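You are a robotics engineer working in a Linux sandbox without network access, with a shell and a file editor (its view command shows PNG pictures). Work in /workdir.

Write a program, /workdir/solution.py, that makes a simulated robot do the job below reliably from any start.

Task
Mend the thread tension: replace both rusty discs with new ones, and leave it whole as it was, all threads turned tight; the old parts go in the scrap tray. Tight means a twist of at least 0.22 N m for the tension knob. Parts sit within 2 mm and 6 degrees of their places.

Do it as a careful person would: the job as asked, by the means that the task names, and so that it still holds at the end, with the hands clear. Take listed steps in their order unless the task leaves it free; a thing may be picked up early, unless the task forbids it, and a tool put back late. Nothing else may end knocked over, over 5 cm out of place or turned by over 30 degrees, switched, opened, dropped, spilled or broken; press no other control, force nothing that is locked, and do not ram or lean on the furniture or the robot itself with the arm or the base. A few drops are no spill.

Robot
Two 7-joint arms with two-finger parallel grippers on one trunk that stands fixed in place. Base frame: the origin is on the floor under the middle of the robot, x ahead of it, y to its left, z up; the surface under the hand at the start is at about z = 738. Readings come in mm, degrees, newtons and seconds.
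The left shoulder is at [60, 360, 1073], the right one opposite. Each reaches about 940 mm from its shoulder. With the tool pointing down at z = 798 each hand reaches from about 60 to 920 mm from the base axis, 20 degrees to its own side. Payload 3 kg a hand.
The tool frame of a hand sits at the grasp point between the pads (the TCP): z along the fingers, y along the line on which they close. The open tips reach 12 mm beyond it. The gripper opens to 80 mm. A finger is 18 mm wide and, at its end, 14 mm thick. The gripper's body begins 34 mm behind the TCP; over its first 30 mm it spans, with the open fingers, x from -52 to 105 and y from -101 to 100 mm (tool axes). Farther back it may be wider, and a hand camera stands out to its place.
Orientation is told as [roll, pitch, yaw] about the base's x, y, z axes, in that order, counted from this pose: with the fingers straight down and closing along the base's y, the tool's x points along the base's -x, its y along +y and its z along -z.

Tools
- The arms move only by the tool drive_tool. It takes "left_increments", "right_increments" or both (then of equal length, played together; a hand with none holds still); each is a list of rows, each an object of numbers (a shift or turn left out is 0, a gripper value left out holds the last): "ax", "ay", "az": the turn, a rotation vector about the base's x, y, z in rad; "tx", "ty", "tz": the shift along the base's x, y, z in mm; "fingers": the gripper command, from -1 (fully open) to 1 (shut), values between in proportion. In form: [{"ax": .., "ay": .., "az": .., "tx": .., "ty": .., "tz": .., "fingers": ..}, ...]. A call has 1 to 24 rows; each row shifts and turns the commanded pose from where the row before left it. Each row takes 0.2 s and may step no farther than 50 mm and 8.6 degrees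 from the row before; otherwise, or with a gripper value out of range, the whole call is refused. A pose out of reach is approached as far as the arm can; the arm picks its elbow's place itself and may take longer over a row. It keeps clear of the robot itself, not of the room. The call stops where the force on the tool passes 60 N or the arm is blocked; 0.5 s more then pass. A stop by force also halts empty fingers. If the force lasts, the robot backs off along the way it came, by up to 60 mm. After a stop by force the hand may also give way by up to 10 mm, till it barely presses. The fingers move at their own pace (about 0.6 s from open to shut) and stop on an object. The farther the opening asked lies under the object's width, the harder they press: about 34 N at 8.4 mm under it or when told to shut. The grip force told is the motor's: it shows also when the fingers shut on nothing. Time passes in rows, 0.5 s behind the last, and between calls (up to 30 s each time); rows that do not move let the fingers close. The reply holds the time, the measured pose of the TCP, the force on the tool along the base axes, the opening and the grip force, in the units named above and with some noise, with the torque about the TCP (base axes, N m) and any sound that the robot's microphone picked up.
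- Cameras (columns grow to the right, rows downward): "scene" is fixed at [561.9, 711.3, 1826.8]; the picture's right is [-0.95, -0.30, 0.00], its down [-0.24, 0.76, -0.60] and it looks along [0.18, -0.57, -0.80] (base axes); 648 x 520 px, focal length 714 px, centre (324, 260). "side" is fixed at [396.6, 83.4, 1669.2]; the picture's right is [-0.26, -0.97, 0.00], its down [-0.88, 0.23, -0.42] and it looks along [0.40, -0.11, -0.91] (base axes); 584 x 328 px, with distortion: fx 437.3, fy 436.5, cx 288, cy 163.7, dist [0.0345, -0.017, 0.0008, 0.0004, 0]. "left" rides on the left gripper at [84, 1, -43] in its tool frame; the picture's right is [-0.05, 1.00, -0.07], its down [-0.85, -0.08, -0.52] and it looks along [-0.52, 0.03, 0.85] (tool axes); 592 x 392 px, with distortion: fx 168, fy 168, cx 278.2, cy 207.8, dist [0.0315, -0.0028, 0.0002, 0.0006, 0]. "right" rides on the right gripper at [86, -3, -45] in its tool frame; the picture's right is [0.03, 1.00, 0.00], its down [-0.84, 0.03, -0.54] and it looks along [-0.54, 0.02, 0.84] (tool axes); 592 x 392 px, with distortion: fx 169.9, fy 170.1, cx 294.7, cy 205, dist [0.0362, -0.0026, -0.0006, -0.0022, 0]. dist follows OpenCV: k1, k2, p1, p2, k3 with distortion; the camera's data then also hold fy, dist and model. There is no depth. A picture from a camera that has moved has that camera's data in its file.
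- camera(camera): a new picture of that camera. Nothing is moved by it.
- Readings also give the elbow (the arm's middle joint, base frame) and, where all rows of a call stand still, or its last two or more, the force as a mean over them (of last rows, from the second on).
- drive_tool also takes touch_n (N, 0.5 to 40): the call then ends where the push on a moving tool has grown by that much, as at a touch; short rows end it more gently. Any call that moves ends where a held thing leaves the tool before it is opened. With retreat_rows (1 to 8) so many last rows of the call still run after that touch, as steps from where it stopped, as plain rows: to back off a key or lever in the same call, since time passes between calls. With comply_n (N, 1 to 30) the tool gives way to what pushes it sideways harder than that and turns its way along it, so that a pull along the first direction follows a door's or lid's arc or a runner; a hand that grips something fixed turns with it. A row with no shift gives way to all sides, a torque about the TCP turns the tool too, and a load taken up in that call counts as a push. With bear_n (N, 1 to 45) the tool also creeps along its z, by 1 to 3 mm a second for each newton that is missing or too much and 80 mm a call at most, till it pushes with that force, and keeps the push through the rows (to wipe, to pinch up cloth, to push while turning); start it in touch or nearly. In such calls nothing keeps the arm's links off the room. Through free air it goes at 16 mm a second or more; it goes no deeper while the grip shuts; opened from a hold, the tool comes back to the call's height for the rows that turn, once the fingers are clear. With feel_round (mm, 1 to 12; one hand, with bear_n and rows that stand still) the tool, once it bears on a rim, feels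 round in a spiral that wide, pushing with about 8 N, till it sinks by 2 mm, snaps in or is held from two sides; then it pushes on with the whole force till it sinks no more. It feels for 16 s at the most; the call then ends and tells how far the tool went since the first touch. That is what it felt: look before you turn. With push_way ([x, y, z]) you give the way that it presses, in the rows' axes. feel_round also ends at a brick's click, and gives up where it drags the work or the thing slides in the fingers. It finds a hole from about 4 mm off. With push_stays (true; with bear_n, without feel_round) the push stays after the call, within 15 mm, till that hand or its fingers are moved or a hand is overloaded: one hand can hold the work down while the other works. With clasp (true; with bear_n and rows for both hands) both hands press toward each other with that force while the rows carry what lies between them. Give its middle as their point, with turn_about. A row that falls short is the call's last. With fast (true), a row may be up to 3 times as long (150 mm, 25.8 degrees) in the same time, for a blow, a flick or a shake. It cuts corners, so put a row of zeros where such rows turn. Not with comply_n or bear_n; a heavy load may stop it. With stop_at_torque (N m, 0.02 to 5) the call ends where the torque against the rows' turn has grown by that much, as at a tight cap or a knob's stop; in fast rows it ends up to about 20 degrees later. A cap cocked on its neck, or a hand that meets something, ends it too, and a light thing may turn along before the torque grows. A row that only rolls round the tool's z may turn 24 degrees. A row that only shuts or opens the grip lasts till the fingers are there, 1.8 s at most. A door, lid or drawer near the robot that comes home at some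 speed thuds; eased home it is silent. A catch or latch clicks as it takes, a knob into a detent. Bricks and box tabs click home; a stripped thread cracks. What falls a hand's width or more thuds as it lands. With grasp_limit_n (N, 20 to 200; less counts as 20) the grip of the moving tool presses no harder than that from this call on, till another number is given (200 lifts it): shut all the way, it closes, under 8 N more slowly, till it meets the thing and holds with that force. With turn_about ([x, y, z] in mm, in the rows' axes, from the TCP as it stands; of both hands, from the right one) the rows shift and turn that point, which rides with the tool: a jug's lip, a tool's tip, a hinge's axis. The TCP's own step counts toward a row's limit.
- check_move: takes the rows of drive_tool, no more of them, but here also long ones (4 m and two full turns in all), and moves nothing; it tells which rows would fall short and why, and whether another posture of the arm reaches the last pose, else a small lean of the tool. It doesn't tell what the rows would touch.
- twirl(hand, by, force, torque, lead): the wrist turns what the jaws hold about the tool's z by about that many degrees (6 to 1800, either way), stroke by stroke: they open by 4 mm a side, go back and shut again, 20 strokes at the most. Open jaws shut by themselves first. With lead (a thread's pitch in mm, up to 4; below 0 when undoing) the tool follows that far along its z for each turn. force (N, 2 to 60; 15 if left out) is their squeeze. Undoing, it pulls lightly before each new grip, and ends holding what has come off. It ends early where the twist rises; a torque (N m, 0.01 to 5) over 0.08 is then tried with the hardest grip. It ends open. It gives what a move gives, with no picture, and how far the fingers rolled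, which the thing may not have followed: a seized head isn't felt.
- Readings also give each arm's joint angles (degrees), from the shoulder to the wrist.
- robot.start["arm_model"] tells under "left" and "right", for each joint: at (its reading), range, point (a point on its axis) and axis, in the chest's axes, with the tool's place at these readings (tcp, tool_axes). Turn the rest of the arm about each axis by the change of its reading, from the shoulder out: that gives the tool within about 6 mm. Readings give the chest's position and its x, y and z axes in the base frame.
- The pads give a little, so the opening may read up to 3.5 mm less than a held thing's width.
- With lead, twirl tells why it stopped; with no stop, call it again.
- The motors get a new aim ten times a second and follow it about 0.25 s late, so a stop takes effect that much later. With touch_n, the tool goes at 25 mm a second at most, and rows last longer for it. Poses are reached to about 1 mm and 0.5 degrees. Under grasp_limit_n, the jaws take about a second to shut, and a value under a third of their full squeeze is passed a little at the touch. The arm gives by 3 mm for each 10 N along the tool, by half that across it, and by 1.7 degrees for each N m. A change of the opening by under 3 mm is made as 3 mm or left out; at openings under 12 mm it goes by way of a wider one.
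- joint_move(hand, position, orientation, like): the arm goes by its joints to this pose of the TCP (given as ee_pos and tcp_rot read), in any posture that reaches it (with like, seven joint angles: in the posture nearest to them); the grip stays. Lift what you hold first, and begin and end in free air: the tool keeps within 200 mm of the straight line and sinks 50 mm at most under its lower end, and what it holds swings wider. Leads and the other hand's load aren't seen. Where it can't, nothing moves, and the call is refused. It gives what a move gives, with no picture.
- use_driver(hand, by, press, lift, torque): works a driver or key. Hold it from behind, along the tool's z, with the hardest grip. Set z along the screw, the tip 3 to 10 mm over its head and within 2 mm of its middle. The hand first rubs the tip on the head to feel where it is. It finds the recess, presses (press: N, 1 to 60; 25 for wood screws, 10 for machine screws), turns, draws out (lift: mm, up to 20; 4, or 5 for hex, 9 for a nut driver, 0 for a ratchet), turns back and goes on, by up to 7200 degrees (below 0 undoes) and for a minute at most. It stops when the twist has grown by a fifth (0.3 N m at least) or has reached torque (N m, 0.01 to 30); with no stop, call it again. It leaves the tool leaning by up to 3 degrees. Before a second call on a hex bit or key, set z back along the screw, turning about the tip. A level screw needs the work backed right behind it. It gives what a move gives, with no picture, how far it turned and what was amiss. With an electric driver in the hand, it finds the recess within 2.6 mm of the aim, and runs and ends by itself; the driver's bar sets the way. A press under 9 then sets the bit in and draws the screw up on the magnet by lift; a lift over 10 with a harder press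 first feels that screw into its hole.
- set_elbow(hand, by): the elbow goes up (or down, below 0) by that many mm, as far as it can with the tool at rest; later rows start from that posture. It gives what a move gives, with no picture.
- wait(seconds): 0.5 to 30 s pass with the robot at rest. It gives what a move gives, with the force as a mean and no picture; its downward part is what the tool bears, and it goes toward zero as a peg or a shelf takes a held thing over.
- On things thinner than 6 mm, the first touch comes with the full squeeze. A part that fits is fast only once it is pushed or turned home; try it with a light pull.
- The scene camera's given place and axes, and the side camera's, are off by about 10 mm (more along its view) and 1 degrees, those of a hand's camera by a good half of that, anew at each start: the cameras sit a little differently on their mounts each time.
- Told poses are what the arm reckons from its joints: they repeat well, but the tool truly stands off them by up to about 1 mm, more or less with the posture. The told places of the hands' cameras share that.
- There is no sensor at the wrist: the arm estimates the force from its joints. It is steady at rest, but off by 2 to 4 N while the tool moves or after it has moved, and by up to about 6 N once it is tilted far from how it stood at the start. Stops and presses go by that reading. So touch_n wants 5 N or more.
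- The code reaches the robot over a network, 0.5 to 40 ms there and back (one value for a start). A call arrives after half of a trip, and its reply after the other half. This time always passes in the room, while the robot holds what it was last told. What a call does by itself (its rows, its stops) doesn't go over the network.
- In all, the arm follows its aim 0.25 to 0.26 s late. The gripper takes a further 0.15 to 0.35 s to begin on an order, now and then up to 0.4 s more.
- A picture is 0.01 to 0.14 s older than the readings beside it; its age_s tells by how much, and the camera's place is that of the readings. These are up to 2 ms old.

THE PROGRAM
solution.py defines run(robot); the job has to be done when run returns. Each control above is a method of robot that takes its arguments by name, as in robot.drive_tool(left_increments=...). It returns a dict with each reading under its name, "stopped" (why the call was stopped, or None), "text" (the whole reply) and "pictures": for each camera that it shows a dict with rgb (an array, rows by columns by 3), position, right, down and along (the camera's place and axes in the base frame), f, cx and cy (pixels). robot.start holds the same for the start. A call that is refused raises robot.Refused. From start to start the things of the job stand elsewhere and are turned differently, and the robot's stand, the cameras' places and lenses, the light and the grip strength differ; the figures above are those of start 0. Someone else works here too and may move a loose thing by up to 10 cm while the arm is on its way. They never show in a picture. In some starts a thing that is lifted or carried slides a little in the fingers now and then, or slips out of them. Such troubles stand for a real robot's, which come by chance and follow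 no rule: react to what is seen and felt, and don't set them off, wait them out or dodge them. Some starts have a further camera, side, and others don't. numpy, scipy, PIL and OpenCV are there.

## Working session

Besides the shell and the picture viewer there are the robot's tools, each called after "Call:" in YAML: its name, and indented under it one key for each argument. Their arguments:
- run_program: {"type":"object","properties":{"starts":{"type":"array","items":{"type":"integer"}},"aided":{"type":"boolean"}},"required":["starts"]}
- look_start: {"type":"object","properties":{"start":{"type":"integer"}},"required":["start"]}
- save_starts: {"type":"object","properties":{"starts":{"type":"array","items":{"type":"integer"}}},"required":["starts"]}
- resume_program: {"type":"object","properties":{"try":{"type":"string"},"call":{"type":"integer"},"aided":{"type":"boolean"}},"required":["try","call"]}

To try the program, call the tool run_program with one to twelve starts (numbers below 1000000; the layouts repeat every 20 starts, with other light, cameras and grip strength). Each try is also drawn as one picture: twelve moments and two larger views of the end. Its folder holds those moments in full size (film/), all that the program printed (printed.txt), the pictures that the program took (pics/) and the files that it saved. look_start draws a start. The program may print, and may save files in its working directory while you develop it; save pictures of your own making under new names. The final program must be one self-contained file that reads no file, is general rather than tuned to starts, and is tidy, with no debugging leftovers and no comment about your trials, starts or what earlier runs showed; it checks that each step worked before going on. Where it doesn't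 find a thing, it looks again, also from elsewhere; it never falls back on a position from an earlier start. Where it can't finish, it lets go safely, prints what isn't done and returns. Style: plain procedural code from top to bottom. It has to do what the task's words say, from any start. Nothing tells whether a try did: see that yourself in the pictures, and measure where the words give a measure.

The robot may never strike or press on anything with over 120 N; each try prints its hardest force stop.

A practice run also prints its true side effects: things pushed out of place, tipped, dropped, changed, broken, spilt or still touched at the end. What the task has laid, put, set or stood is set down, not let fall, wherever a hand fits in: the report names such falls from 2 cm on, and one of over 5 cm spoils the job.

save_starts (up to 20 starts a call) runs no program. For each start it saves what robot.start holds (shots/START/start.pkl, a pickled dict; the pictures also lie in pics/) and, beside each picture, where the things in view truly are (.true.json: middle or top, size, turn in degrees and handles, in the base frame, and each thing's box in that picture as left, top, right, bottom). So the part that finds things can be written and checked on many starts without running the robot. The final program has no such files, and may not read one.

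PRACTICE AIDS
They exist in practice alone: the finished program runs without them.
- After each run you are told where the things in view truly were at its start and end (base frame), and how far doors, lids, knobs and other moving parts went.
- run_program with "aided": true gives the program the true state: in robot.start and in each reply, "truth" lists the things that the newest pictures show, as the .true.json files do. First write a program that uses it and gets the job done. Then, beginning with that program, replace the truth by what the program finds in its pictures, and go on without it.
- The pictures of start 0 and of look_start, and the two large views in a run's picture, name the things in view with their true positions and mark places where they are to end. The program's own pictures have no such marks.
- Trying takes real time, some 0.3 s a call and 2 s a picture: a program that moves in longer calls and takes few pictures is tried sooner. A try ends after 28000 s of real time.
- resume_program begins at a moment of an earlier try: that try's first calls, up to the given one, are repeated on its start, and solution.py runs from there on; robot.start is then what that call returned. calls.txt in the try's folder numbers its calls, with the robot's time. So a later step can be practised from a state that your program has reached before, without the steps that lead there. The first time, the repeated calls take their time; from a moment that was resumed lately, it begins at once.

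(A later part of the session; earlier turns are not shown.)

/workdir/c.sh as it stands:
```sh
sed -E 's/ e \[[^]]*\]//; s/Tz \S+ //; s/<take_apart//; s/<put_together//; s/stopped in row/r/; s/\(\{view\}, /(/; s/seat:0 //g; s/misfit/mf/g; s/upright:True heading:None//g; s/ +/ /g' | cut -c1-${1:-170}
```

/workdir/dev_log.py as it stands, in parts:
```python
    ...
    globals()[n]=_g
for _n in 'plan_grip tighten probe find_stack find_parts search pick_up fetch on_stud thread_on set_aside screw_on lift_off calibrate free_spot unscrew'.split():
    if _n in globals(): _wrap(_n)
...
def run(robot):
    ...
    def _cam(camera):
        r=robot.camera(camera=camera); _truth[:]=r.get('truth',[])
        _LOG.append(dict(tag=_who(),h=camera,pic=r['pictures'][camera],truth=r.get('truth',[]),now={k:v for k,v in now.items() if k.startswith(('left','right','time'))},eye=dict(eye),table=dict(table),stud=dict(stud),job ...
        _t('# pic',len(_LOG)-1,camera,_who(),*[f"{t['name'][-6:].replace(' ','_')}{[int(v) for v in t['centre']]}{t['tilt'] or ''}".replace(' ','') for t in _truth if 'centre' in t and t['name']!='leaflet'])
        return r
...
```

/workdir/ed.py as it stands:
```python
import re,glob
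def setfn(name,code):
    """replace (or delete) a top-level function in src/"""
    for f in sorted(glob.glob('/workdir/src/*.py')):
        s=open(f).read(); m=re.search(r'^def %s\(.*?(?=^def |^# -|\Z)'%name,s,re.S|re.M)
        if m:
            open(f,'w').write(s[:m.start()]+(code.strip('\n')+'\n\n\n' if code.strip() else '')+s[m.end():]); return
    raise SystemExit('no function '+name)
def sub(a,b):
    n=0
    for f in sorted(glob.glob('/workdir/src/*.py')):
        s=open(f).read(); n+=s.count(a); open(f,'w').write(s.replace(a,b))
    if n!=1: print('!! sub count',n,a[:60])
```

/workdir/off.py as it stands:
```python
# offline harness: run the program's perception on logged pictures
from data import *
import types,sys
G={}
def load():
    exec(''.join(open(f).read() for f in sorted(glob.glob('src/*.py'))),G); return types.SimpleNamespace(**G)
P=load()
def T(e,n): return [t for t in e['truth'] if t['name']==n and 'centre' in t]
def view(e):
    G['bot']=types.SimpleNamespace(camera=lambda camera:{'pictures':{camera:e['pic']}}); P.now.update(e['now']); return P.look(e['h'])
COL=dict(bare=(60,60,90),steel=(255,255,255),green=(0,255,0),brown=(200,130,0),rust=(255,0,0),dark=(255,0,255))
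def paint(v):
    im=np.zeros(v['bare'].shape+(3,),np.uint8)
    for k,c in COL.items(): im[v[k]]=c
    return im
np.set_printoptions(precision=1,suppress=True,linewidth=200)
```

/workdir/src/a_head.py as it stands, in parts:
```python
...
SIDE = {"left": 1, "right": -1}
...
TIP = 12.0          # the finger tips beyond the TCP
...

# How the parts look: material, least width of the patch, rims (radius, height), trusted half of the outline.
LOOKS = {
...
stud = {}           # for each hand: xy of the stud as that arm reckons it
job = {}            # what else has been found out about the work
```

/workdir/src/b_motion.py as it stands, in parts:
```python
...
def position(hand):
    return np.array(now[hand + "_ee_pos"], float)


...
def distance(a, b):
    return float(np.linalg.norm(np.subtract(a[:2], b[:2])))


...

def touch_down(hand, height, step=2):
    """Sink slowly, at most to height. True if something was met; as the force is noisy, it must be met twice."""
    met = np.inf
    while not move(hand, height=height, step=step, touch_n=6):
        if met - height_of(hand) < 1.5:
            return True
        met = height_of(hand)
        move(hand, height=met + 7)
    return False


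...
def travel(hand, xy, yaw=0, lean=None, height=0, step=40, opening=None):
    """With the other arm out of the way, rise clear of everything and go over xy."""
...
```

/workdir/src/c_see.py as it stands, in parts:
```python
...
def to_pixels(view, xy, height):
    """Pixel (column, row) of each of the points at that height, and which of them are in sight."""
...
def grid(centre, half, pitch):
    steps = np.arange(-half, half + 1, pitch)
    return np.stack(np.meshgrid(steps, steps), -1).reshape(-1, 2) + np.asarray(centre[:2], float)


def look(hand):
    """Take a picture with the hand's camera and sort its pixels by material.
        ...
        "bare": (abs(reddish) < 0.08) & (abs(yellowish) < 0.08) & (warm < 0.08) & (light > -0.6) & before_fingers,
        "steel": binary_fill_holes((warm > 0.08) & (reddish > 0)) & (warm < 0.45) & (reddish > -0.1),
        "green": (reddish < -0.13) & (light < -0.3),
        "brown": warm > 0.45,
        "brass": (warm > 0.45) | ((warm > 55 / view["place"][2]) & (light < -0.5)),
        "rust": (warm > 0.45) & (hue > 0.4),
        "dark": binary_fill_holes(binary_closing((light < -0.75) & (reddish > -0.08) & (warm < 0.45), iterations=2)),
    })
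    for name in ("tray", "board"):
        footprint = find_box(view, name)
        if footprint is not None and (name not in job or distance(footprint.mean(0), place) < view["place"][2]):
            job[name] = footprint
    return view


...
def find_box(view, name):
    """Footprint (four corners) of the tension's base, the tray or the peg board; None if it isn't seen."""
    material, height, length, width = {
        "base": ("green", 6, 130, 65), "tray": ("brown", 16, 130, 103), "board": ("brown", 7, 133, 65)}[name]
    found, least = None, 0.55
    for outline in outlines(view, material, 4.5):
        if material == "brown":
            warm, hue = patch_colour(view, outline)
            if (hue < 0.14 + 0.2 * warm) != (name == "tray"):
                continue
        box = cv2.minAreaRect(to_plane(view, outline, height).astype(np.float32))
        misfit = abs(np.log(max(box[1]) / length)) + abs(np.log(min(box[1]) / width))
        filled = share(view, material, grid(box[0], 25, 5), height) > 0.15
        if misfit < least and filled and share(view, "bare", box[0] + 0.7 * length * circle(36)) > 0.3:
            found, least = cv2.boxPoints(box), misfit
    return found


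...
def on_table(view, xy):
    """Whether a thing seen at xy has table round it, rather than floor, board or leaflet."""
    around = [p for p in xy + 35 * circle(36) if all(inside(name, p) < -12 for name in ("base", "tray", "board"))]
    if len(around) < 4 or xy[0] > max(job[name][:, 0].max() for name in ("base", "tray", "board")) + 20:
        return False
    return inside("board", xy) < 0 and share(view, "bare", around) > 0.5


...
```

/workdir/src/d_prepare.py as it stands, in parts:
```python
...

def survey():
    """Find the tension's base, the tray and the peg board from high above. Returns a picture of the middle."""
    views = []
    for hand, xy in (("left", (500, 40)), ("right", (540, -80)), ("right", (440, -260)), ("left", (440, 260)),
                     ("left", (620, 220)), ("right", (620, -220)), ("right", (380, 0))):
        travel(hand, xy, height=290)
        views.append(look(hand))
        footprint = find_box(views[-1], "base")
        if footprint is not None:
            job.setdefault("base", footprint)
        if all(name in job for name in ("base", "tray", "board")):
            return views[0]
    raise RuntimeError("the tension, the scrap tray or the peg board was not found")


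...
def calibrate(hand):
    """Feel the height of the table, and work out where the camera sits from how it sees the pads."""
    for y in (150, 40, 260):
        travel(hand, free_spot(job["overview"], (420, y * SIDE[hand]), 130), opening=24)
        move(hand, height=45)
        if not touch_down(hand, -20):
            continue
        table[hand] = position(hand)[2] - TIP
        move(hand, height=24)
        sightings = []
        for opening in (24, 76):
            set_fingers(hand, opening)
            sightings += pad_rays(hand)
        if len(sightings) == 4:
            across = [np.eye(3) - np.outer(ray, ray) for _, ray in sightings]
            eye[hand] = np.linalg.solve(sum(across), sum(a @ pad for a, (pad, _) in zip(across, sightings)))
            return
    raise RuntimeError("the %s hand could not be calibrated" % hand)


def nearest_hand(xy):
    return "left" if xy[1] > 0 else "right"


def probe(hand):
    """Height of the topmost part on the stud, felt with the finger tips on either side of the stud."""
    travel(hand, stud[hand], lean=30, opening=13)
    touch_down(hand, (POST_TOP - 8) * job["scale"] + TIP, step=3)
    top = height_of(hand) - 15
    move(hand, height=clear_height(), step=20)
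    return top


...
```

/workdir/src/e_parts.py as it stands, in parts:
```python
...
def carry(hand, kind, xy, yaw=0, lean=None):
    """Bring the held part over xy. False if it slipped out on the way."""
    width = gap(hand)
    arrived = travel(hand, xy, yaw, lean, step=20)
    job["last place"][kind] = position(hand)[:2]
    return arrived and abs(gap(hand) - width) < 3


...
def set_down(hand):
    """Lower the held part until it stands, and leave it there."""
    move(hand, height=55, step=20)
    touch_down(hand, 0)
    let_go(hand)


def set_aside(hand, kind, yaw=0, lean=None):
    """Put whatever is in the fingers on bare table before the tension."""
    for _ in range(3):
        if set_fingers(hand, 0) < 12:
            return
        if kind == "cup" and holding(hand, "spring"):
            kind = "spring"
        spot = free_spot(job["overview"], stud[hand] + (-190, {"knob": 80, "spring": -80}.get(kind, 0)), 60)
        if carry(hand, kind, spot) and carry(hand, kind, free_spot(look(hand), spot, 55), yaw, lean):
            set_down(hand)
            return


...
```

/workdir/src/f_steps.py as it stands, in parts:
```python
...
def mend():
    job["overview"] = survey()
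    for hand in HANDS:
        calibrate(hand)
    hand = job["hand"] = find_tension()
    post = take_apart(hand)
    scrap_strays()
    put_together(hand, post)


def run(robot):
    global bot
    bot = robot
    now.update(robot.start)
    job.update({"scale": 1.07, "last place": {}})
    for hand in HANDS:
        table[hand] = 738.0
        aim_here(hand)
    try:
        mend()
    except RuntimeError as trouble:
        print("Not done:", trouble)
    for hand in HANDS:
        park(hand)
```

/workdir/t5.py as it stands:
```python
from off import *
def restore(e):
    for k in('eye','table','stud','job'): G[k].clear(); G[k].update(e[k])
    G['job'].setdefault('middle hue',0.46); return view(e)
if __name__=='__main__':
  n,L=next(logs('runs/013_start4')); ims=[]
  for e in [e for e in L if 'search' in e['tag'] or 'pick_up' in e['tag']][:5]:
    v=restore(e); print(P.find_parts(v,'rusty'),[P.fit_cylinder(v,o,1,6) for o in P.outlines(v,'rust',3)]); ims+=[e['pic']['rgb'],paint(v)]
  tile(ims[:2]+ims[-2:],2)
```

```bash
cd /workdir && cat > e8.py <<'E'
from ed import *
sub('''    for name in ("tray", "board"):
        footprint = find_box(view, name)
        if footprint is not None and (name not in job or distance(footprint.mean(0), place) < view["place"][2]):
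            job[name] = footprint
    return view
''','''    update_map(view)
    return view


def update_map(view):
    """Note where the table is bare, and where the tension's base, the tray and the peg board stand."""
    pixels, in_sight = to_pixels(view, job["cells"], 0)
    u, v = pixels.T
    in_sight &= view["whole"][v, u]
    job["bare"][in_sight] = cv2.medianBlur(view["bare"].astype(np.uint8), 7)[v, u][in_sight]
    for name in FIXTURES:
        footprint = find_box(view, name)
        if footprint is None:
            continue
        if name not in job or (name != "base" and distance(footprint.mean(0), view["place"]) < view["place"][2]):
            job[name] = footprint
''')
sub('''    material, height, length, width = {
        "base": ("green", 6, 130, 65), "tray": ("brown", 16, 130, 103), "board": ("brown", 7, 133, 65)}[name]
''','''    material, height, length, width = FIXTURES[name]
''')
sub('''# How the parts look''','''# The larger things: material, height of the outline, length, width.
FIXTURES = {"base": ("green", 6, 130, 65), "tray": ("brown", 16, 130, 103), "board": ("brown", 7, 133, 65)}

# How the parts look''')
sub('< -12 for name in ("base", "tray", "board"))','< -12 for name in FIXTURES)')
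sub('.max() for name in ("base", "tray", "board"))','.max() for name in FIXTURES)')
setfn('survey','''
def survey():
    """Look the table over from high above until the tension, the tray and the peg board have all been seen."""
    places = ((520, 60), (330, 120), (330, -120), (540, -100), (460, -280), (460, 280), (620, 220), (620, -220))
    for count, xy in enumerate(places):
        travel(nearest_hand(xy), xy, height=290)
        look(nearest_hand(xy))
        if count >= 3 and all(name in job for name in FIXTURES):
            return
    raise RuntimeError("the tension, the scrap tray or the peg board was not found")
''')
setfn('free_spot','''
def free_spot(near, room):
    """The place closest to near with that much bare table all round, on this side of the tension."""
    cells, size = job["cells"], int(np.sqrt(len(job["cells"])))
    clearance = CELL * cv2.distanceTransform(job["bare"].reshape(size, size), cv2.DIST_L2, 5).ravel()
    shortfall = np.maximum(room - clearance, 0) + np.maximum(cells[:, 0] - job["base"].mean(0)[0] + 150, 0)
    return cells[np.argmin(np.linalg.norm(cells - near, axis=1) + 100 * shortfall)]
''')
sub('free_spot(job["overview"], (420, y * SIDE[hand]), 130)','free_spot((420, y * SIDE[hand]), 110)')
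sub('''        if not touch_down(hand, -20):
''','''        if not touch_down(hand, -20) or abs(position(hand)[2] - TIP - TABLE) > 17:
''')
sub('table[hand] = 738.0','table[hand] = TABLE')
sub('TIGHT = ','''TABLE = 738.0       # z of the table top, to about a centimetre
CELL = 5            # grain of the map of the table
TIGHT = ''')
sub('''        spot = free_spot(job["overview"], stud[hand] + (-190, {"knob": 80, "spring": -80}.get(kind, 0)), 60)
        if carry(hand, kind, spot) and carry(hand, kind, free_spot(look(hand), spot, 55), yaw, lean):
            set_down(hand)
            return
''','''        spot = free_spot(stud[hand] + (-180, {"knob": 80, "spring": -80}.get(kind, 0)), 60)
        if carry(hand, kind, spot):
            look(hand)
            if carry(hand, kind, free_spot(spot, 55), yaw, lean):
                set_down(hand)
                return
''')
sub('job["overview"] = survey()','survey()')
sub('''    job.update({"scale": 1.07, "last place": {}})
''','''    cells = grid((550, 0), 450, CELL)
    job.update({"scale": 1.07, "last place": {}, "cells": cells, "bare": np.zeros(len(cells), np.uint8)})
''')
sub('def touch_down(hand, height, step=2):','def touch_down(hand, height):')
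sub('step=step, touch_n=6','step=2, touch_n=6')
sub('+ TIP, step=3)','+ TIP)')
E
python e8.py; sed -i "s/if k!='overview'/if k not in('cells','bare')/" dev_log.py; sed -i "s/^    G\['job'\].setdefault/    c=P.grid((550,0),450,5); G['job'].update(cells=c,bare=np.zeros(len(c),np.uint8)); G['job'].setdefault/" t5.py
grep -E 'DROP|probe \(|\* thread|\* on_stud| fit<|let_go<fit' runs/020_start60/trace.txt | sed -n 5,40p | sh c.sh 150; grep -E '(pick_up|plan_grip).*rusty' runs/020_start56/trace.txt | sh c.sh
```

```text
272.4 * DROP left the tool 2 5
302.0 * probe (left) -> 56.10
336.8 * DROP left the tool 12 13
364.5 * probe (left) -> 56.40
398.2 * on_stud (right) -> True
398.2 * thread_on (right, [ 1. 0. -13.5]) -> True
401.6 r fit 14 [769.5 14.5 69.5] [0.1, -2.0, -0.1] F [0.4, 0.4, 3.3] g 28.6
403.1 r set_fingers<let_go<fit 3 [769.5 14.5 68.7] [0.1, -2.0, -0.1] F [0.0, 0.3, 1.2] g 40.5
404.4 r let_go<fit 4 [769.9 14.3 147.1] [0.1, -2.0, -0.1] F [0.2, 0.2, 0.3] g 40.5
423.4 * probe (left) -> 60.00
451.9 * on_stud (right) -> True
451.9 * thread_on (right, [ 0.1 0. -10.1]) -> True
455.0 r fit 13 [771.9 14. 72.5] [0.2, -2.0, 0.0] F [-2.5, -0.6, 6.9] g 28.6
456.8 r set_fingers<let_go<fit 3 [771.8 14. 72.7] [0.2, -2.0, 0.0] F [0.1, 0.4, 0.2] g 40.5
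458.1 r let_go<fit 4 [771.5 13.6 146.4] [0.1, -1.9, 0.0] F [-0.7, 0.0, -1.2] g 40.5
477.2 * probe (left) -> 63.60
505.9 * on_stud (left) -> False
517.7 * on_stud (left) -> True
517.7 * thread_on (left, [ 0.2 0. -13. ]) -> True
519.0 l fit 3 [773.4 13.3 79.5] [0.0, -0.2, -0.3] F [0.2, 2.5, 2.0] g 23.5 STOP r 3 (left hand): the force on the tool changed by as much
520.3 l set_fingers<let_go<fit 3 [773.4 13.3 79.5] [0.0, -0.2, -0.3] F [-1.7, 1.4, 0.0] g 35.4
521.6 l let_go<fit 4 [773.9 13.3 147.3] [0.0, -0.1, -0.3] F [-2.0, 0.9, -1.8] g 35.4
528.1 * probe (left) -> 120.10
552.0 * probe (left) -> 91.50
583.3 * on_stud (left) -> False
590.5 * on_stud (left) -> True
590.5 * thread_on (left, [ 0.3 0. -16.9]) -> True
591.7 l fit 3 [771.4 13.2 116.4] [0.0, -0.1, -0.2] F [0.7, 1.9, 0.8] g 27.2 STOP r 3 (left hand): the force on the tool changed by as much
593.3 l set_fingers<let_go<fit 3 [771.4 13.2 116.3] [0.0, -0.1, -0.2] F [0.6, 1.8, 0.5] g 39.4
594.2 l let_go<fit 2 [771.8 13.1 148.3] [0.0, -0.1, -0.2] F [-0.9, 1.6, -2.4] g 39.4
600.8 * probe (left) -> 118.80
773.2 * probe (left) -> 113.40
272.0 * plan_grip (left, {view}, rusty, {xy:[674.6 0.3] mf:1.08 }, ()) -> -30
292.6 * pick_up (left, rusty, {xy:[674.6 0.3] mf:1.08 }, -30, 0) -> None
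297.6 * plan_grip (left, {view}, rusty, {xy:[673.3 -1.3] mf:0.68 }, (-30)) -> 0
311.0 * pick_up (left, rusty, {xy:[673.3 -1.3] mf:0.68 }, 0, 0) -> [ 0.2 0. -13.3]
```

```bash
cd /workdir && T=$(grep -m1 -E '\* thread_on' runs/018_start50/trace.txt | cut -d' ' -f1); grep -B3 -m1 '\* thread_on' runs/018_start50/trace.txt | sh c.sh; grep " $T s" runs/018_start50/calls.txt; cat > solution.py <<'E'
def run(robot):
    h='left' if robot.start['left_ee_pos'][0]>600 else 'right'
    for rows in ([{'tz':2}]*5+[{}],[{'fingers':-0.1},{},{},{}],[{'tz':30}]*4): robot.drive_tool(**{h+'_increments':rows})
    robot.camera(camera=h)
E
```

```text
286.9 r on_stud<thread_on<fit 2 [746.2 55.6 111.7] [0.1, -3.1, 0.1] F [10.8, 5.3, -0.9] g 30.2
287.6 r on_stud<thread_on<fit 1 [746.5 55.3 111.2] [0.0, -2.8, 0.1] F [0.6, 0.5, -0.1] g 30.2
287.6 * on_stud (right) -> True
287.6 * thread_on (right, [ 1.3 0. -9.8]) -> True
173 287.6 s drive_tool
```

Call:
resume_program:
  try: "018_start50"
  call: 173
  aided: true

```text
start 50: the program ran to its end; ended at 292 s after 4 calls; force stops 0; side effects: none; picture: runs/021_start50/film.png
truly, at the start (base frame, mm): tension disc middle [824.0, -113.0, 771.0], turned -81.0 degrees; tension disc middle [826.0, -181.0, 771.0], turned -97.0 degrees; spring cup middle [748.0, 55.0, 821.0], turned -79.0 degrees; tension spring middle [748.0, 55.0, 833.0], turned -79.0 degrees; tension knob middle [748.0, 55.0, 858.0], turned 55.0 degrees; rusty disc middle [748.0, 55.0, 810.0], turned -79.0 degrees; rusty disc middle [748.0, 55.0, 814.0], turned -79.0 degrees; scrap tray top [654.0, 241.0, 753.0], turned -65.0 degrees; scrap tray middle [654.0, 241.0, 762.0], turned -65.0 degrees; peg board middle [825.0, -147.0, 763.0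], turned -89.0 degrees
truly, at the end (base frame, mm): tension disc middle [748.0, 55.0, 810.0], turned -101.0 degrees; tension disc middle [826.0, -181.0, 771.0], turned -97.0 degrees; spring cup middle [557.0, 55.0, 754.0], turned -77.0 degrees; tension spring middle [557.0, 56.0, 766.0], turned -77.0 degrees; tension knob middle [558.0, 136.0, 761.0], turned -34.0 degrees; rusty disc middle [663.0, 264.0, 755.0], turned -79.0 degrees; rusty disc middle [664.0, 263.0, 759.0], turned -79.0 degrees; scrap tray top [655.0, 241.0, 753.0], turned -64.0 degrees; leaflet middle [969.0, 93.0, 890.0], turned -79.0 degrees; scrap tray middle [655.0, 241.0, 762.0], turned -64.0 degrees; peg board middle [825.0, -147.0, 763.0], turned -89.0 degrees
```

```bash
cd /workdir && wc -l src/*.py && cat src/a_head.py src/b_motion.py src/c_see.py
```

```text
   51 src/a_head.py
  141 src/b_motion.py
  228 src/c_see.py
   93 src/d_prepare.py
  172 src/e_parts.py
  251 src/f_steps.py
  936 total
"""Mend the thread tension: change both rusty discs for new ones and screw the knob tight.

Lengths are in mm and angles in degrees. A "height" is counted from the table top.
"""
import cv2
import numpy as np
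from scipy.ndimage import binary_closing, binary_fill_holes
from scipy.spatial.transform import Rotation

HANDS = ("left", "right")
SIDE = {"left": 1, "right": -1}
TOOL_DOWN = np.diag([-1.0, 1.0, -1.0])
TIP = 12.0          # the finger tips beyond the TCP
PALM = 32.5         # how far the TCP can sink below something that stands under the palm
TABLE = 738.0       # z of the table top, to about a centimetre
CELL = 5            # grain of the map of the table
TIGHT = 0.22        # N m
PAD = (6.1, 3.0, -1.9)  # middle of a dark finger pad in tool axes; y is counted from its face

# Proportions of the tension. They are multiplied by the scale that is measured at the start.
RADIUS = {"knob": 14.3, "cup": 12.5, "spring": 9.5, "disc": 15.0, "rusty": 15.0}
TALL = {"knob": 22.0, "cup": 8.3, "spring": 24.0, "disc": 3.75, "rusty": 3.75}
PEG_SEAT = 19.0
PLATE_TOP = 44.5
POST_TOP = 56.3
DISCS_TOP = 63.7
SPRING_TOP = 91.9
STUD_TOP = 101.7
KNOB_TOP = 113.7

# The larger things: material, height of the outline, length, width.
FIXTURES = {"base": ("green", 6, 130, 65), "tray": ("brown", 16, 130, 103), "board": ("brown", 7, 133, 65)}

# How the parts look: material, least width of the patch, rims (radius, height), trusted half of the outline.
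LOOKS = {
    "knob": ("steel", 12, ((14, 0), (14, 17), (11.5, 22)), "far"),
    "disc": ("steel", 12, ((15, 2.5), (15, 3)), None),
    "cup": ("brass", 1.5, ((11.8, 1), (11.8, 8)), "near"),
    "spring": ("dark", 8, ((9, 1), (9, 23)), None),
    "rusty": ("rust", 6, ((15, 1), (15, 5)), "end"),
}

bot = None          # the robot
now = {}            # its latest readings
aim = {}            # for each hand: the commanded pose
eye = {}            # for each hand: the measured place of its camera in tool axes
table = {}          # for each hand: z of the table top as that arm reckons it
stud = {}           # for each hand: xy of the stud as that arm reckons it
job = {}            # what else has been found out about the work


# ---------------------------------------------------------------- moving

def position(hand):
    return np.array(now[hand + "_ee_pos"], float)


def orientation(hand):
    return Rotation.from_euler("xyz", now[hand + "_tcp_rot"], degrees=True).as_matrix() @ TOOL_DOWN


def height_of(hand):
    return position(hand)[2] - table[hand]


def gap(hand):
    return now[hand + "_finger_gap"]


def distance(a, b):
    return float(np.linalg.norm(np.subtract(a[:2], b[:2])))


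def attitude(yaw, lean):
    """Tool axes with the fingers leaning forward by lean, then turned about the vertical by yaw."""
    return Rotation.from_euler("yz", [-lean, yaw], degrees=True).as_matrix() @ TOOL_DOWN


def row(shift, twist):
    return dict(zip(("tx", "ty", "tz", "ax", "ay", "az"), np.r_[shift, twist].tolist()))


def drive(hand, rows, **limits):
    """Play the rows. False if the robot stopped early."""
    for first in range(0, len(rows), 24):
        now.update(bot.drive_tool(**{hand + "_increments": rows[first:first + 24]}, **limits))
        if now["stopped"]:
            return False
    return True


def aim_here(hand):
    """Take the measured pose for the commanded one."""
    _, pitch, yaw = now[hand + "_tcp_rot"]
    aim[hand] = {"point": position(hand), "axes": orientation(hand), "yaw": yaw, "lean": -pitch}


def move(hand, xy=None, height=None, yaw=None, lean=None, step=40, turn=8, opening=None, still=0, **limits):
    """Go straight to a pose; what is left out stays as it is. False if the robot stopped early."""
    old = aim[hand]
    point = old["point"].copy()
    if xy is not None:
        point[:2] = xy[:2]
    if height is not None:
        point[2] = table[hand] + height
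    begin = np.array([old["yaw"], old["lean"]])
    end = np.array([begin[0] if yaw is None else yaw, begin[1] if lean is None else lean])
    shift = point - old["point"]
    count = int(np.ceil(max(1, np.linalg.norm(shift) / step, np.linalg.norm(end - begin) / turn)))
    rows, axes = [], old["axes"]
    for angles in np.linspace(begin, end, count + 1)[1:]:
        rows.append(row(shift / count, Rotation.from_matrix(attitude(*angles) @ axes.T).as_rotvec()))
        axes = attitude(*angles)
    if opening is not None:
        rows[0]["fingers"] = 1 - opening / 40
    aim[hand] = {"point": point, "axes": axes, "yaw": end[0], "lean": end[1]}
    if drive(hand, rows + [{}] * still, **limits):
        return True
    if np.allclose(begin, end):
        aim[hand]["point"] = position(hand)
    else:
        aim_here(hand)
    return False


def settle(hand):
    """In free air, correct the command until the measured pose is the wanted one."""
    for _ in range(3):
        shift = aim[hand]["point"] - position(hand)
        twist = Rotation.from_matrix(aim[hand]["axes"] @ orientation(hand).T).as_rotvec()
        error = max(np.linalg.norm(shift), 2 * np.degrees(np.linalg.norm(twist)))
        if not 1 < error < 20:
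            return
        drive(hand, [row((1 - 0.5 / error) * shift, (1 - 0.5 / error) * twist / max(1, error / 16))])


def touch_down(hand, height):
    """Sink slowly, at most to height. True if something was met; as the force is noisy, it must be met twice."""
    met = np.inf
    while not move(hand, height=height, step=2, touch_n=6):
        if met - height_of(hand) < 1.5:
            return True
        met = height_of(hand)
        move(hand, height=met + 7)
    return False


def set_fingers(hand, opening):
    for _ in range(2):
        if drive(hand, [{"fingers": 1 - opening / 40}, {}, {}]):
            break
    return gap(hand)


def clear_height():
    """Height of the TCP at which the hand and its load pass over everything."""
    return KNOB_TOP * job["scale"] + 35


def least_lean(hand, xy, height, yaw=0):
    """The smallest lean of the tool with which the arm gets there; 90 if none will do."""
    to_shoulder = np.array([60 - xy[0], 360 * SIDE[hand] - xy[1], 1073 - table[hand] - height])
    for lean in range(40):
        along = to_shoulder @ attitude(yaw, lean)[:, 2]
        if np.hypot(along + 207, np.sqrt(to_shoulder @ to_shoulder - along ** 2) - 88) < 712:
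            return lean
    return 90


def park(hand):
    rest = (420, 450 * SIDE[hand])
    if distance(position(hand), rest) > 10:
        move(hand, height=max(height_of(hand), 200))
        move(hand, rest, 300, 0, 0)


def travel(hand, xy, yaw=0, lean=None, height=0, step=40, opening=None):
    """With the other arm out of the way, rise clear of everything and go over xy."""
    for other in HANDS:
        if other != hand:
            park(other)
    height = max(height, clear_height())
    if lean is None:
        lean = least_lean(hand, xy, TIP)
    if height_of(hand) < clear_height() - 2 and not move(hand, height=clear_height(), step=step):
        return False
    if not move(hand, xy, height, yaw, lean, step, opening=opening, still=0 if opening is None else 3):
        return False
    settle(hand)
    return True


# ---------------------------------------------------------------- seeing

def to_pixels(view, xy, height):
    """Pixel (column, row) of each of the points at that height, and which of them are in sight."""
    points = np.c_[xy, np.full(len(xy), height)]
    local = (points - view["place"]) @ view["axes"].T
    pixels = cv2.projectPoints(local, np.zeros(3), np.zeros(3), view["lens"], view["dist"])[0][:, 0]
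    inside = np.clip(pixels, 0, np.array(view["rays"].shape[1::-1]) - 1)
    in_sight = (inside == pixels).all(1) & (np.hypot(*local[:, :2].T) < 2.2 * local[:, 2])
    return np.rint(inside).astype(int), in_sight


def to_plane(view, pixels, height):
    """xy at which the rays through the pixels (column, row) meet the level plane at that height."""
    rays = view["rays"][pixels[:, 1], pixels[:, 0]]
    return view["place"][:2] + rays[:, :2] * (height - view["place"][2]) / np.minimum(rays[:, 2:], -0.05)


def grid(centre, half, pitch):
    steps = np.arange(-half, half + 1, pitch)
    return np.stack(np.meshgrid(steps, steps), -1).reshape(-1, 2) + np.asarray(centre[:2], float)


def look(hand):
    """Take a picture with the hand's camera and sort its pixels by material.

    Colours are judged as logarithms against the table's, which cancels light, shade and colour cast.
    """
    picture = bot.camera(camera=hand)["pictures"][hand]
    place = position(hand) + orientation(hand) @ eye[hand] if hand in eye else picture["position"]
    axes = np.array([picture["right"], picture["down"], picture["along"]], float)
    lens = np.array([[picture["f"], 0, picture["cx"]], [0, picture.get("fy", picture["f"]), picture["cy"]], [0, 0, 1]])
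    dist = np.array(picture.get("dist", np.zeros(5)), float)
    rows, columns = picture["rgb"].shape[:2]
    pixels = np.stack(np.meshgrid(np.arange(columns), np.arange(rows)), -1).astype(float)
    flat = cv2.undistortPoints(pixels.reshape(-1, 1, 2), lens, dist).reshape(rows, columns, 2)
    rays = np.dstack([flat, np.ones((rows, columns))]) @ axes
    view = {"place": place - np.array([0, 0, table[hand]]), "axes": axes, "lens": lens, "dist": dist, "rays": rays}

    red, green, blue = np.log(cv2.GaussianBlur(picture["rgb"].astype(np.float32), (0, 0), 1) + 8).transpose(2, 0, 1)
    near, in_sight = to_pixels(view, grid((max(place[0], 480), place[1]), 160, 8), 0)
    u, v = near[in_sight].T
    light, reddish, yellowish = (c - np.median(c[v, u]) for c in ((red + green + blue) / 3, red - green, green - blue))
    warm = reddish + yellowish
    hue = reddish / np.maximum(warm, 0.1)
    in_tool = rays @ orientation(hand)
    before_fingers = in_tool[..., 2] > -0.76 * in_tool[..., 0]
    view.update({
        "light": light, "warm": warm, "hue": hue,
        "whole": cv2.erode(before_fingers.astype(np.uint8), np.ones((7, 7)), borderValue=0) > 0,
        "bare": (abs(reddish) < 0.08) & (abs(yellowish) < 0.08) & (warm < 0.08) & (light > -0.6) & before_fingers,
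        "steel": binary_fill_holes((warm > 0.08) & (reddish > 0)) & (warm < 0.45) & (reddish > -0.1),
        "green": (reddish < -0.13) & (light < -0.3),
        "brown": warm > 0.45,
        "brass": (warm > 0.45) | ((warm > 55 / view["place"][2]) & (light < -0.5)),
        "rust": (warm > 0.45) & (hue > 0.4),
        "dark": binary_fill_holes(binary_closing((light < -0.75) & (reddish > -0.08) & (warm < 0.45), iterations=2)),
    })
    update_map(view)
    return view


def update_map(view):
    """Note where the table is bare, and where the tension's base, the tray and the peg board stand."""
    pixels, in_sight = to_pixels(view, job["cells"], 0)
    u, v = pixels.T
    in_sight &= view["whole"][v, u]
    job["bare"][in_sight] = cv2.medianBlur(view["bare"].astype(np.uint8), 7)[v, u][in_sight]
    for name in FIXTURES:
        footprint = find_box(view, name)
        if footprint is None:
            continue
        if name not in job or (name != "base" and distance(footprint.mean(0), view["place"]) < view["place"][2]):
            job[name] = footprint


def outlines(view, material, smooth):
    """Convex outlines, as pixels, of the patches that are wholly in sight and over about smooth mm wide."""
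    size = 1 + 2 * int(smooth / 2 * view["lens"][0, 0] / view["place"][2])
    kernel = cv2.getStructuringElement(cv2.MORPH_ELLIPSE, (size, size))
    mask = cv2.morphologyEx(view[material].astype(np.uint8), cv2.MORPH_OPEN, kernel)
    contours = cv2.findContours(mask, cv2.RETR_EXTERNAL, cv2.CHAIN_APPROX_SIMPLE)[0]
    hulls = [cv2.convexHull(contour)[:, 0] for contour in contours]
    return [hull for hull in hulls if cv2.contourArea(hull) > 40 and view["whole"][hull[:, 1], hull[:, 0]].all()]


def share(view, material, xy, height=0):
    """The share of the points that show this material."""
    pixels, in_sight = to_pixels(view, xy, height)
    return float(np.mean(view[material][pixels[:, 1], pixels[:, 0]] & in_sight))


def patch_colour(view, outline):
    """Warmth and hue of the warmer half of the patch within the outline."""
    patch = cv2.fillConvexPoly(np.zeros(view["hue"].shape, np.uint8), outline, 1) > 0
    patch &= view["warm"] >= min(0.45, np.median(view["warm"][patch]))
    return np.median(view["warm"][patch]), np.median(view["hue"][patch])


def circle(count):
    angles = np.arange(count) * 2 * np.pi / count
    return np.c_[np.cos(angles), np.sin(angles)]


def find_box(view, name):
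    """Footprint (four corners) of the tension's base, the tray or the peg board; None if it isn't seen."""
    material, height, length, width = FIXTURES[name]
    found, least = None, 0.55
    for outline in outlines(view, material, 4.5):
        if material == "brown":
            warm, hue = patch_colour(view, outline)
            if (hue < 0.14 + 0.2 * warm) != (name == "tray"):
                continue
        box = cv2.minAreaRect(to_plane(view, outline, height).astype(np.float32))
        misfit = abs(np.log(max(box[1]) / length)) + abs(np.log(min(box[1]) / width))
        filled = share(view, material, grid(box[0], 25, 5), height) > 0.15
        if misfit < least and filled and share(view, "bare", box[0] + 0.7 * length * circle(36)) > 0.3:
            found, least = cv2.boxPoints(box), misfit
    return found


def body(rims, seat=0, heading=None):
    """Points round the rims of a part that stands on the seat, or lies on it with its axis along heading."""
    points = np.vstack([np.c_[radius * circle(36), np.full(36, height)] for radius, height in rims]) * job["scale"]
    if heading is not None:
        points[:, 2] -= points[[0, -1], 2].mean()
        points = Rotation.from_euler("yz", [90, heading], degrees=True).apply(points)
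        points[:, 2] -= points[:, 2].min()
    return points + (0, 0, seat)


def fit_body(view, outline, points, half=None):
    """xy at which the body shows that outline, and how badly it fits there. Only one half may be trusted."""
    camera, level = view["place"], points[:, 2].mean()
    seen = to_plane(view, outline, level)
    xy = seen.mean(0)
    normals = circle(36)
    if half == "end" or (half and distance(xy, camera) > 0.35 * camera[2]):
        way = {"near": camera[:2] - xy, "far": xy - camera[:2], "end": np.linalg.svd(seen - xy)[2][0]}[half]
        normals = normals[normals @ way / np.linalg.norm(way) > -0.25]
    terms = np.c_[normals, np.ones(len(normals))]
    weights = np.ones(len(normals))
    for _ in range(8):
        shown = camera[:2] + (points[:, :2] + xy - camera[:2]) * (level - camera[2]) / (points[:, 2:] - camera[2])
        excess = (seen @ normals.T).max(0) - (shown @ normals.T).max(0)
        change = np.linalg.lstsq(terms * weights[:, None], excess * weights, rcond=None)[0]
        errors = terms @ change - excess
        weights = 1 / np.hypot(1, errors / 0.4)
        xy = xy + change[:2]
    return xy, float(np.mean(abs(errors)) + abs(change[2]) / 2)


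def hole_depth(view, xy, height):
    """How much darker than its surroundings the darkest spot near that point is."""
    (u, v), (ring_u, ring_v) = (to_pixels(view, p, height)[0].T for p in (grid(xy, 2, 1), xy + 8 * circle(24)))
    return np.percentile(view["light"][ring_v, ring_u], 25) - view["light"][v, u].min()


def find_stack(view, near, within):
    """xy of the stud, from the rusty discs on it; None if they aren't seen."""
    for outline in outlines(view, "brown", 3):
        xy, misfit = fit_body(view, outline, body([(15, POST_TOP + 1), (15, DISCS_TOP - 1)]), "near")
        if distance(xy, near) < within and misfit < 2.5:
            job.setdefault("middle hue", patch_colour(view, outline)[1])  # between brass and rust
            return xy
    return None


def inside(name, xy):
    """How deep the point lies in the footprint of the base, the tray or the board; below 0 outside."""
    return cv2.pointPolygonTest(job[name], (float(xy[0]), float(xy[1])), True)


def on_table(view, xy):
    """Whether a thing seen at xy has table round it, rather than floor, board or leaflet."""
    around = [p for p in xy + 35 * circle(36) if all(inside(name, p) < -12 for name in FIXTURES)]
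    if len(around) < 4 or xy[0] > max(job[name][:, 0].max() for name in FIXTURES) + 20:
        return False
    return inside("board", xy) < 0 and share(view, "bare", around) > 0.5


def judge(view, outline, kind):
    """Where and how a part of that kind would lie to show that outline, and how badly it fits."""
    scale = job["scale"]
    _, _, rims, half = LOOKS[kind]
    name, height = ("board", PEG_SEAT * scale) if kind == "disc" else ("base", PLATE_TOP * scale)
    seat = height if inside(name, to_plane(view, outline, height).mean(0)) > 5 else 0
    xy, misfit = fit_body(view, outline, body(rims, seat), half)
    hole = hole_depth(view, xy, seat + TALL[kind] * scale)
    part = {"xy": xy, "seat": seat, "misfit": misfit, "upright": True, "heading": None}
    if kind in ("cup", "rusty"):
        redder = patch_colour(view, outline)[1] - job["middle hue"]
        part["misfit"] += 20 * max(0, redder if kind == "cup" else -redder)
    elif kind == "disc":
        part["misfit"] += 0 if seat else 5 * max(0, 0.35 - hole)
    elif kind == "knob" and hole > 0.8:
        part["upright"] = False
    else:
        for heading in range(-180, 180, 10):
            xy, misfit = fit_body(view, outline, body(rims, seat, heading))
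            if 0.65 * misfit < part["misfit"]:  # a lying part fits its model less well
                part.update(xy=xy, misfit=0.65 * misfit, upright=False, heading=heading)
    return part


def find_parts(view, kind):
    """All loose parts of that kind in the picture, except rusty discs that are in the tray."""
    rival = {"disc": "knob", "cup": "rusty", "rusty": "cup"}.get(kind, kind)
    parts = []
    for outline in outlines(view, *LOOKS[kind][:2]):
        spread = to_plane(view, outline, 10)
        if distance(spread.mean(0), view["place"]) > 1.5 * view["place"][2] or np.ptp(spread, axis=0).max() > 80:
            continue
        part = judge(view, outline, kind)
        xy = part["xy"]
        if part["seat"] > 0:
            likely = kind in ("rusty", "disc") and distance(xy, stud["left"]) > 18
        elif inside("tray", xy) > 8:
            likely = kind not in ("rusty", "cup")
        else:
            likely = (on_table(view, xy)
                      and (kind in ("cup", "spring") or share(view, "dark", xy + 9 * circle(12), TALL[kind]) < 0.6)
                      and part["misfit"] < judge(view, outline, rival)["misfit"] + 1)
        if likely and part["misfit"] < 3:
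            parts.append(part)
    return parts
```

```bash
cd /workdir && cat src/d_prepare.py src/e_parts.py
```

```text
# ---------------------------------------------------------------- getting to know the table

def survey():
    """Look the table over from high above until the tension, the tray and the peg board have all been seen."""
    places = ((520, 60), (330, 120), (330, -120), (540, -100), (460, -280), (460, 280), (620, 220), (620, -220))
    for count, xy in enumerate(places):
        travel(nearest_hand(xy), xy, height=290)
        look(nearest_hand(xy))
        if count >= 3 and all(name in job for name in FIXTURES):
            return
    raise RuntimeError("the tension, the scrap tray or the peg board was not found")


def free_spot(near, room):
    """The place closest to near with that much bare table all round, on this side of the tension."""
    cells, size = job["cells"], int(np.sqrt(len(job["cells"])))
    clearance = CELL * cv2.distanceTransform(job["bare"].reshape(size, size), cv2.DIST_L2, 5).ravel()
    shortfall = np.maximum(room - clearance, 0) + np.maximum(cells[:, 0] - job["base"].mean(0)[0] + 150, 0)
    return cells[np.argmin(np.linalg.norm(cells - near, axis=1) + 100 * shortfall)]


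def pad_rays(hand):
    """For both finger pads: the pad's place and the camera's ray to it, in tool axes. Empty if they aren't seen."""
    view = look(hand)
    dark = (view["light"] < -0.5) & ~view["green"] & ~view["brown"]
    dark = cv2.morphologyEx(dark.astype(np.uint8), cv2.MORPH_OPEN, np.ones((7, 7)))
    _, _, stats, middles = cv2.connectedComponentsWithStats(dark)
    areas = stats[:, cv2.CC_STAT_AREA] / view["lens"][0, 0] ** 2
    rays = []
    for middle in middles[(areas > 0.012) & (areas < 0.13)]:
        flat = cv2.undistortPoints(middle.reshape(1, 1, 2), view["lens"], view["dist"])[0, 0]
        ray = np.r_[flat, 1] @ view["axes"] @ orientation(hand)
        if 0.25 < -ray[2] / ray[0] < 0.9:
            rays.append(ray / -ray[0])
    rays = sorted(rays, key=lambda ray: -ray[2])[:2]
    if len(rays) < 2 or abs(rays[0][2] - rays[1][2]) > 0.04:
        return []
    rays.sort(key=lambda ray: ray[1])
    return [(np.array([PAD[0], side * (gap(hand) / 2 + PAD[1]), PAD[2]]), ray / np.linalg.norm(ray))
            for side, ray in zip((-1, 1), rays)]


def calibrate(hand):
    """Feel the height of the table, and work out where the camera sits from how it sees the pads."""
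    for y in (150, 40, 260):
        travel(hand, free_spot((420, y * SIDE[hand]), 110), opening=24)
        move(hand, height=45)
        if not touch_down(hand, -20) or abs(position(hand)[2] - TIP - TABLE) > 17:
            continue
        table[hand] = position(hand)[2] - TIP
        move(hand, height=24)
        sightings = []
        for opening in (24, 76):
            set_fingers(hand, opening)
            sightings += pad_rays(hand)
        if len(sightings) == 4:
            across = [np.eye(3) - np.outer(ray, ray) for _, ray in sightings]
            eye[hand] = np.linalg.solve(sum(across), sum(a @ pad for a, (pad, _) in zip(across, sightings)))
            return
    raise RuntimeError("the %s hand could not be calibrated" % hand)


def nearest_hand(xy):
    return "left" if xy[1] > 0 else "right"


def probe(hand):
    """Height of the topmost part on the stud, felt with the finger tips on either side of the stud."""
    travel(hand, stud[hand], lean=30, opening=13)
    touch_down(hand, (POST_TOP - 8) * job["scale"] + TIP)
    top = height_of(hand) - 15
    move(hand, height=clear_height(), step=20)
    return top


def find_tension():
    """Find the stud and the size of the tension. Returns the hand that is to work on it."""
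    middle = job["base"].mean(0)
    hand = nearest_hand(middle)
    for shift in ((0, 0), (-30, 40), (-30, -40)):
        travel(hand, middle + shift, opening=70)
        view = look(hand)
        xy = find_stack(view, middle, 45)
        if xy is not None:
            stud[hand] = xy
            job["scale"] = probe(hand) / KNOB_TOP
            xy = find_stack(view, middle, 45)
        if xy is not None:
            stud.update(left=xy, right=xy)
            return hand
    raise RuntimeError("the rusty discs were not seen")


# ---------------------------------------------------------------- handling loose parts

def holding(hand, kind):
    """Whether the fingers stand as far apart as that part is wide."""
    return abs(gap(hand) + 1.3 - 2 * RADIUS[kind] * job["scale"]) < 3


def carry(hand, kind, xy, yaw=0, lean=None):
    """Bring the held part over xy. False if it slipped out on the way."""
    width = gap(hand)
    arrived = travel(hand, xy, yaw, lean, step=20)
    job["last place"][kind] = position(hand)[:2]
    return arrived and abs(gap(hand) - width) < 3


def let_go(hand):
    set_fingers(hand, min(max(gap(hand), 20) + 12, 46))
    move(hand, height=clear_height(), step=20)


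def lift_off(hand, height):
    """Draw the gripped part straight up. False, with the hand open and clear, if it stayed behind."""
    if gap(hand) > 12 and move(hand, height=height, step=5, touch_n=20) and gap(hand) > 12:
        return True
    let_go(hand)
    return False


def set_down(hand):
    """Lower the held part until it stands, and leave it there."""
    move(hand, height=55, step=20)
    touch_down(hand, 0)
    let_go(hand)


def set_aside(hand, kind, yaw=0, lean=None):
    """Put whatever is in the fingers on bare table before the tension."""
    for _ in range(3):
        if set_fingers(hand, 0) < 12:
            return
        if kind == "cup" and holding(hand, "spring"):
            kind = "spring"
        spot = free_spot(stud[hand] + (-180, {"knob": 80, "spring": -80}.get(kind, 0)), 60)
        if carry(hand, kind, spot):
            look(hand)
            if carry(hand, kind, free_spot(spot, 55), yaw, lean):
                set_down(hand)
                return


def tip_over(hand, kind):
    """Set the held part down tilted so far that it tips onto its next side."""
    set_aside(hand, kind, 70 * SIDE[hand], -50)


def search(kind, doubtful=()):
    """Look for a loose part, first where it was last, then all over the table. None if it isn't seen.

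    What is seen at the doubtful places counts only if there is nothing else.
    """
    last = job["last place"].get(kind, stud["left"] - (60, 0))
    x, y = stud["left"]
    seen = []
    for xy, height in ((last - (30, 0), 0), ((x - 120, y), 240), ((x - 30, y + 170), 180), ((400, 200), 240),
                       ((x - 30, y - 170), 180), ((400, -200), 240)):
        hand = min(HANDS, key=lambda h: (least_lean(h, xy, TIP), distance(position(h), xy)))
        travel(hand, xy, height=height, opening=60)
        parts = sorted(find_parts(look(hand), kind), key=lambda part: part["misfit"] + distance(part["xy"], last) / 200)
        for part in parts:
            if all(distance(part["xy"], place) > 20 for place in doubtful):
                return part
        seen += parts
    return min(seen, key=lambda part: part["misfit"], default=None)


def look_closely(hand, kind, part, lean):
    """A near picture of the part, and the part as seen in it, or None. What can topple is seen from above."""
    xy = part["xy"] + (eye[hand][0] - 28 if kind in ("knob", "spring") else 0, 0)
    travel(hand, xy, lean=max(lean, least_lean(hand, xy, 100)), opening=2 * RADIUS[kind] * job["scale"] + 14)
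    lowest = 105 if distance(xy, stud[hand]) < 140 or kind in ("knob", "spring") else 70
    move(hand, height=max(part["seat"] + 70 + 2 * aim[hand]["lean"], lowest), still=1)
    view = look(hand)
    parts = [seen for seen in find_parts(view, kind) if distance(seen["xy"], part["xy"]) < 30]
    return view, min(parts, key=lambda seen: distance(seen["xy"], part["xy"]), default=None)


def plan_grip(hand, view, kind, part, tried):
    """The yaw that leaves most room for the fingers, keeps the hand off the stud and hasn't failed yet."""
    fingers = np.array([(x, side * (RADIUS[kind] + y)) for x in (-8, 0, 8) for y in (7, 14, 21) for side in (-1, 1)])
    costs = {}
    for yaw in range(-90, 91, 10):
        axes = attitude(yaw, 0)[:2, :2]
        behind, beside = (stud[hand] - part["xy"]) @ axes
        cost = abs(yaw) / 400 + 0.3 * sum(abs(yaw - other) < 25 for other in tried)
        cost += max(0, min(behind + 50, 125 - behind, 108 - abs(beside))) / 20
        cost += 10 * (least_lean(hand, part["xy"], part["seat"] + TIP, yaw) > most_lean(part))
        if part["seat"] == 0:
            cost -= share(view, "bare", part["xy"] + fingers @ axes.T)
        if part["heading"] is not None:
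            cost += {0: 0, 90: 0.4}.get((yaw - part["heading"]) % 180, 100)
        costs[yaw] = cost
    return min(costs, key=costs.get)


def most_lean(part):
    """How far the hand may lean at that part before its body meets the table."""
    return 24 if part["seat"] else 13


def pick_up(hand, kind, part, yaw, lean):
    """Grip the part by its rim. Returns how far its foot is ahead of and above the TCP; None if it was missed."""
    foot = np.r_[part["xy"], part["seat"]]
    grip = foot + (0, 0, 2) - 8 * attitude(yaw, lean)[:, 2]
    move(hand, grip, yaw=yaw, lean=lean)
    careful = {"step": 5, "touch_n": 8} if distance(foot, stud[hand]) < 130 else {}
    if not move(hand, height=foot[2] + 52, **careful):
        return None
    settle(hand)
    if part["seat"] == PEG_SEAT * job["scale"]:
        if not move(hand, height=grip[2], step=5, touch_n=8):
            return None
    else:
        if not move(hand, height=foot[2] + TIP + 10, step=5, touch_n=8) or not touch_down(hand, foot[2]):
            return None
        move(hand, height=height_of(hand) + (5 if kind == "knob" else 0.7))
    set_fingers(hand, 0)
    if part["heading"] is None and not holding(hand, kind):
        let_go(hand)
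        return None
    hold = np.array([(position(hand) - foot) @ attitude(yaw, 0)[:, 0], 0, foot[2] - height_of(hand)])
    return hold if lift_off(hand, height_of(hand) + 20) else None


def fetch(kind, leans):
    """Find the part, stand it upright if need be, and pick it up.

    leans tells for each hand what lean it needs at the goal. A part that no fit hand reaches is first brought
    nearer by the other. Returns the hand and its hold as pick_up tells it; None if the part wasn't got.
    """
    doubtful, tried = [], []
    for _ in range(14):
        part = search(kind, doubtful)
        if part is None:
            return None
        limit = most_lean(part)
        reach = {h: least_lean(h, part["xy"], part["seat"] + TIP) for h in HANDS}
        hand = min(HANDS, key=lambda h: (reach[h] > limit, max(reach[h], leans[h]), h != job["hand"]))
        if reach[hand] > limit:
            return None
        lean = max(reach[hand], leans[hand] if leans[hand] <= limit else 0)
        view, seen = look_closely(hand, kind, part, lean)
        if seen is None:
            doubtful.append(part["xy"])
            continue
        job["last place"][kind] = seen["xy"]
        yaw = plan_grip(hand, view, kind, seen, tried)
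        lean = max(lean, least_lean(hand, seen["xy"], seen["seat"] + TIP, yaw))
        if distance(seen["xy"], stud[hand]) < 70:
            lean = limit
        hold = pick_up(hand, kind, seen, yaw, min(lean, limit) if seen["upright"] else 17)
        tried = tried + [yaw] if hold is None else []
        if hold is None:
            continue
        if not seen["upright"]:
            tip_over(hand, kind)
        elif leans[hand] > limit:
            set_aside(hand, kind)
        else:
            return hand, hold
    return None
```

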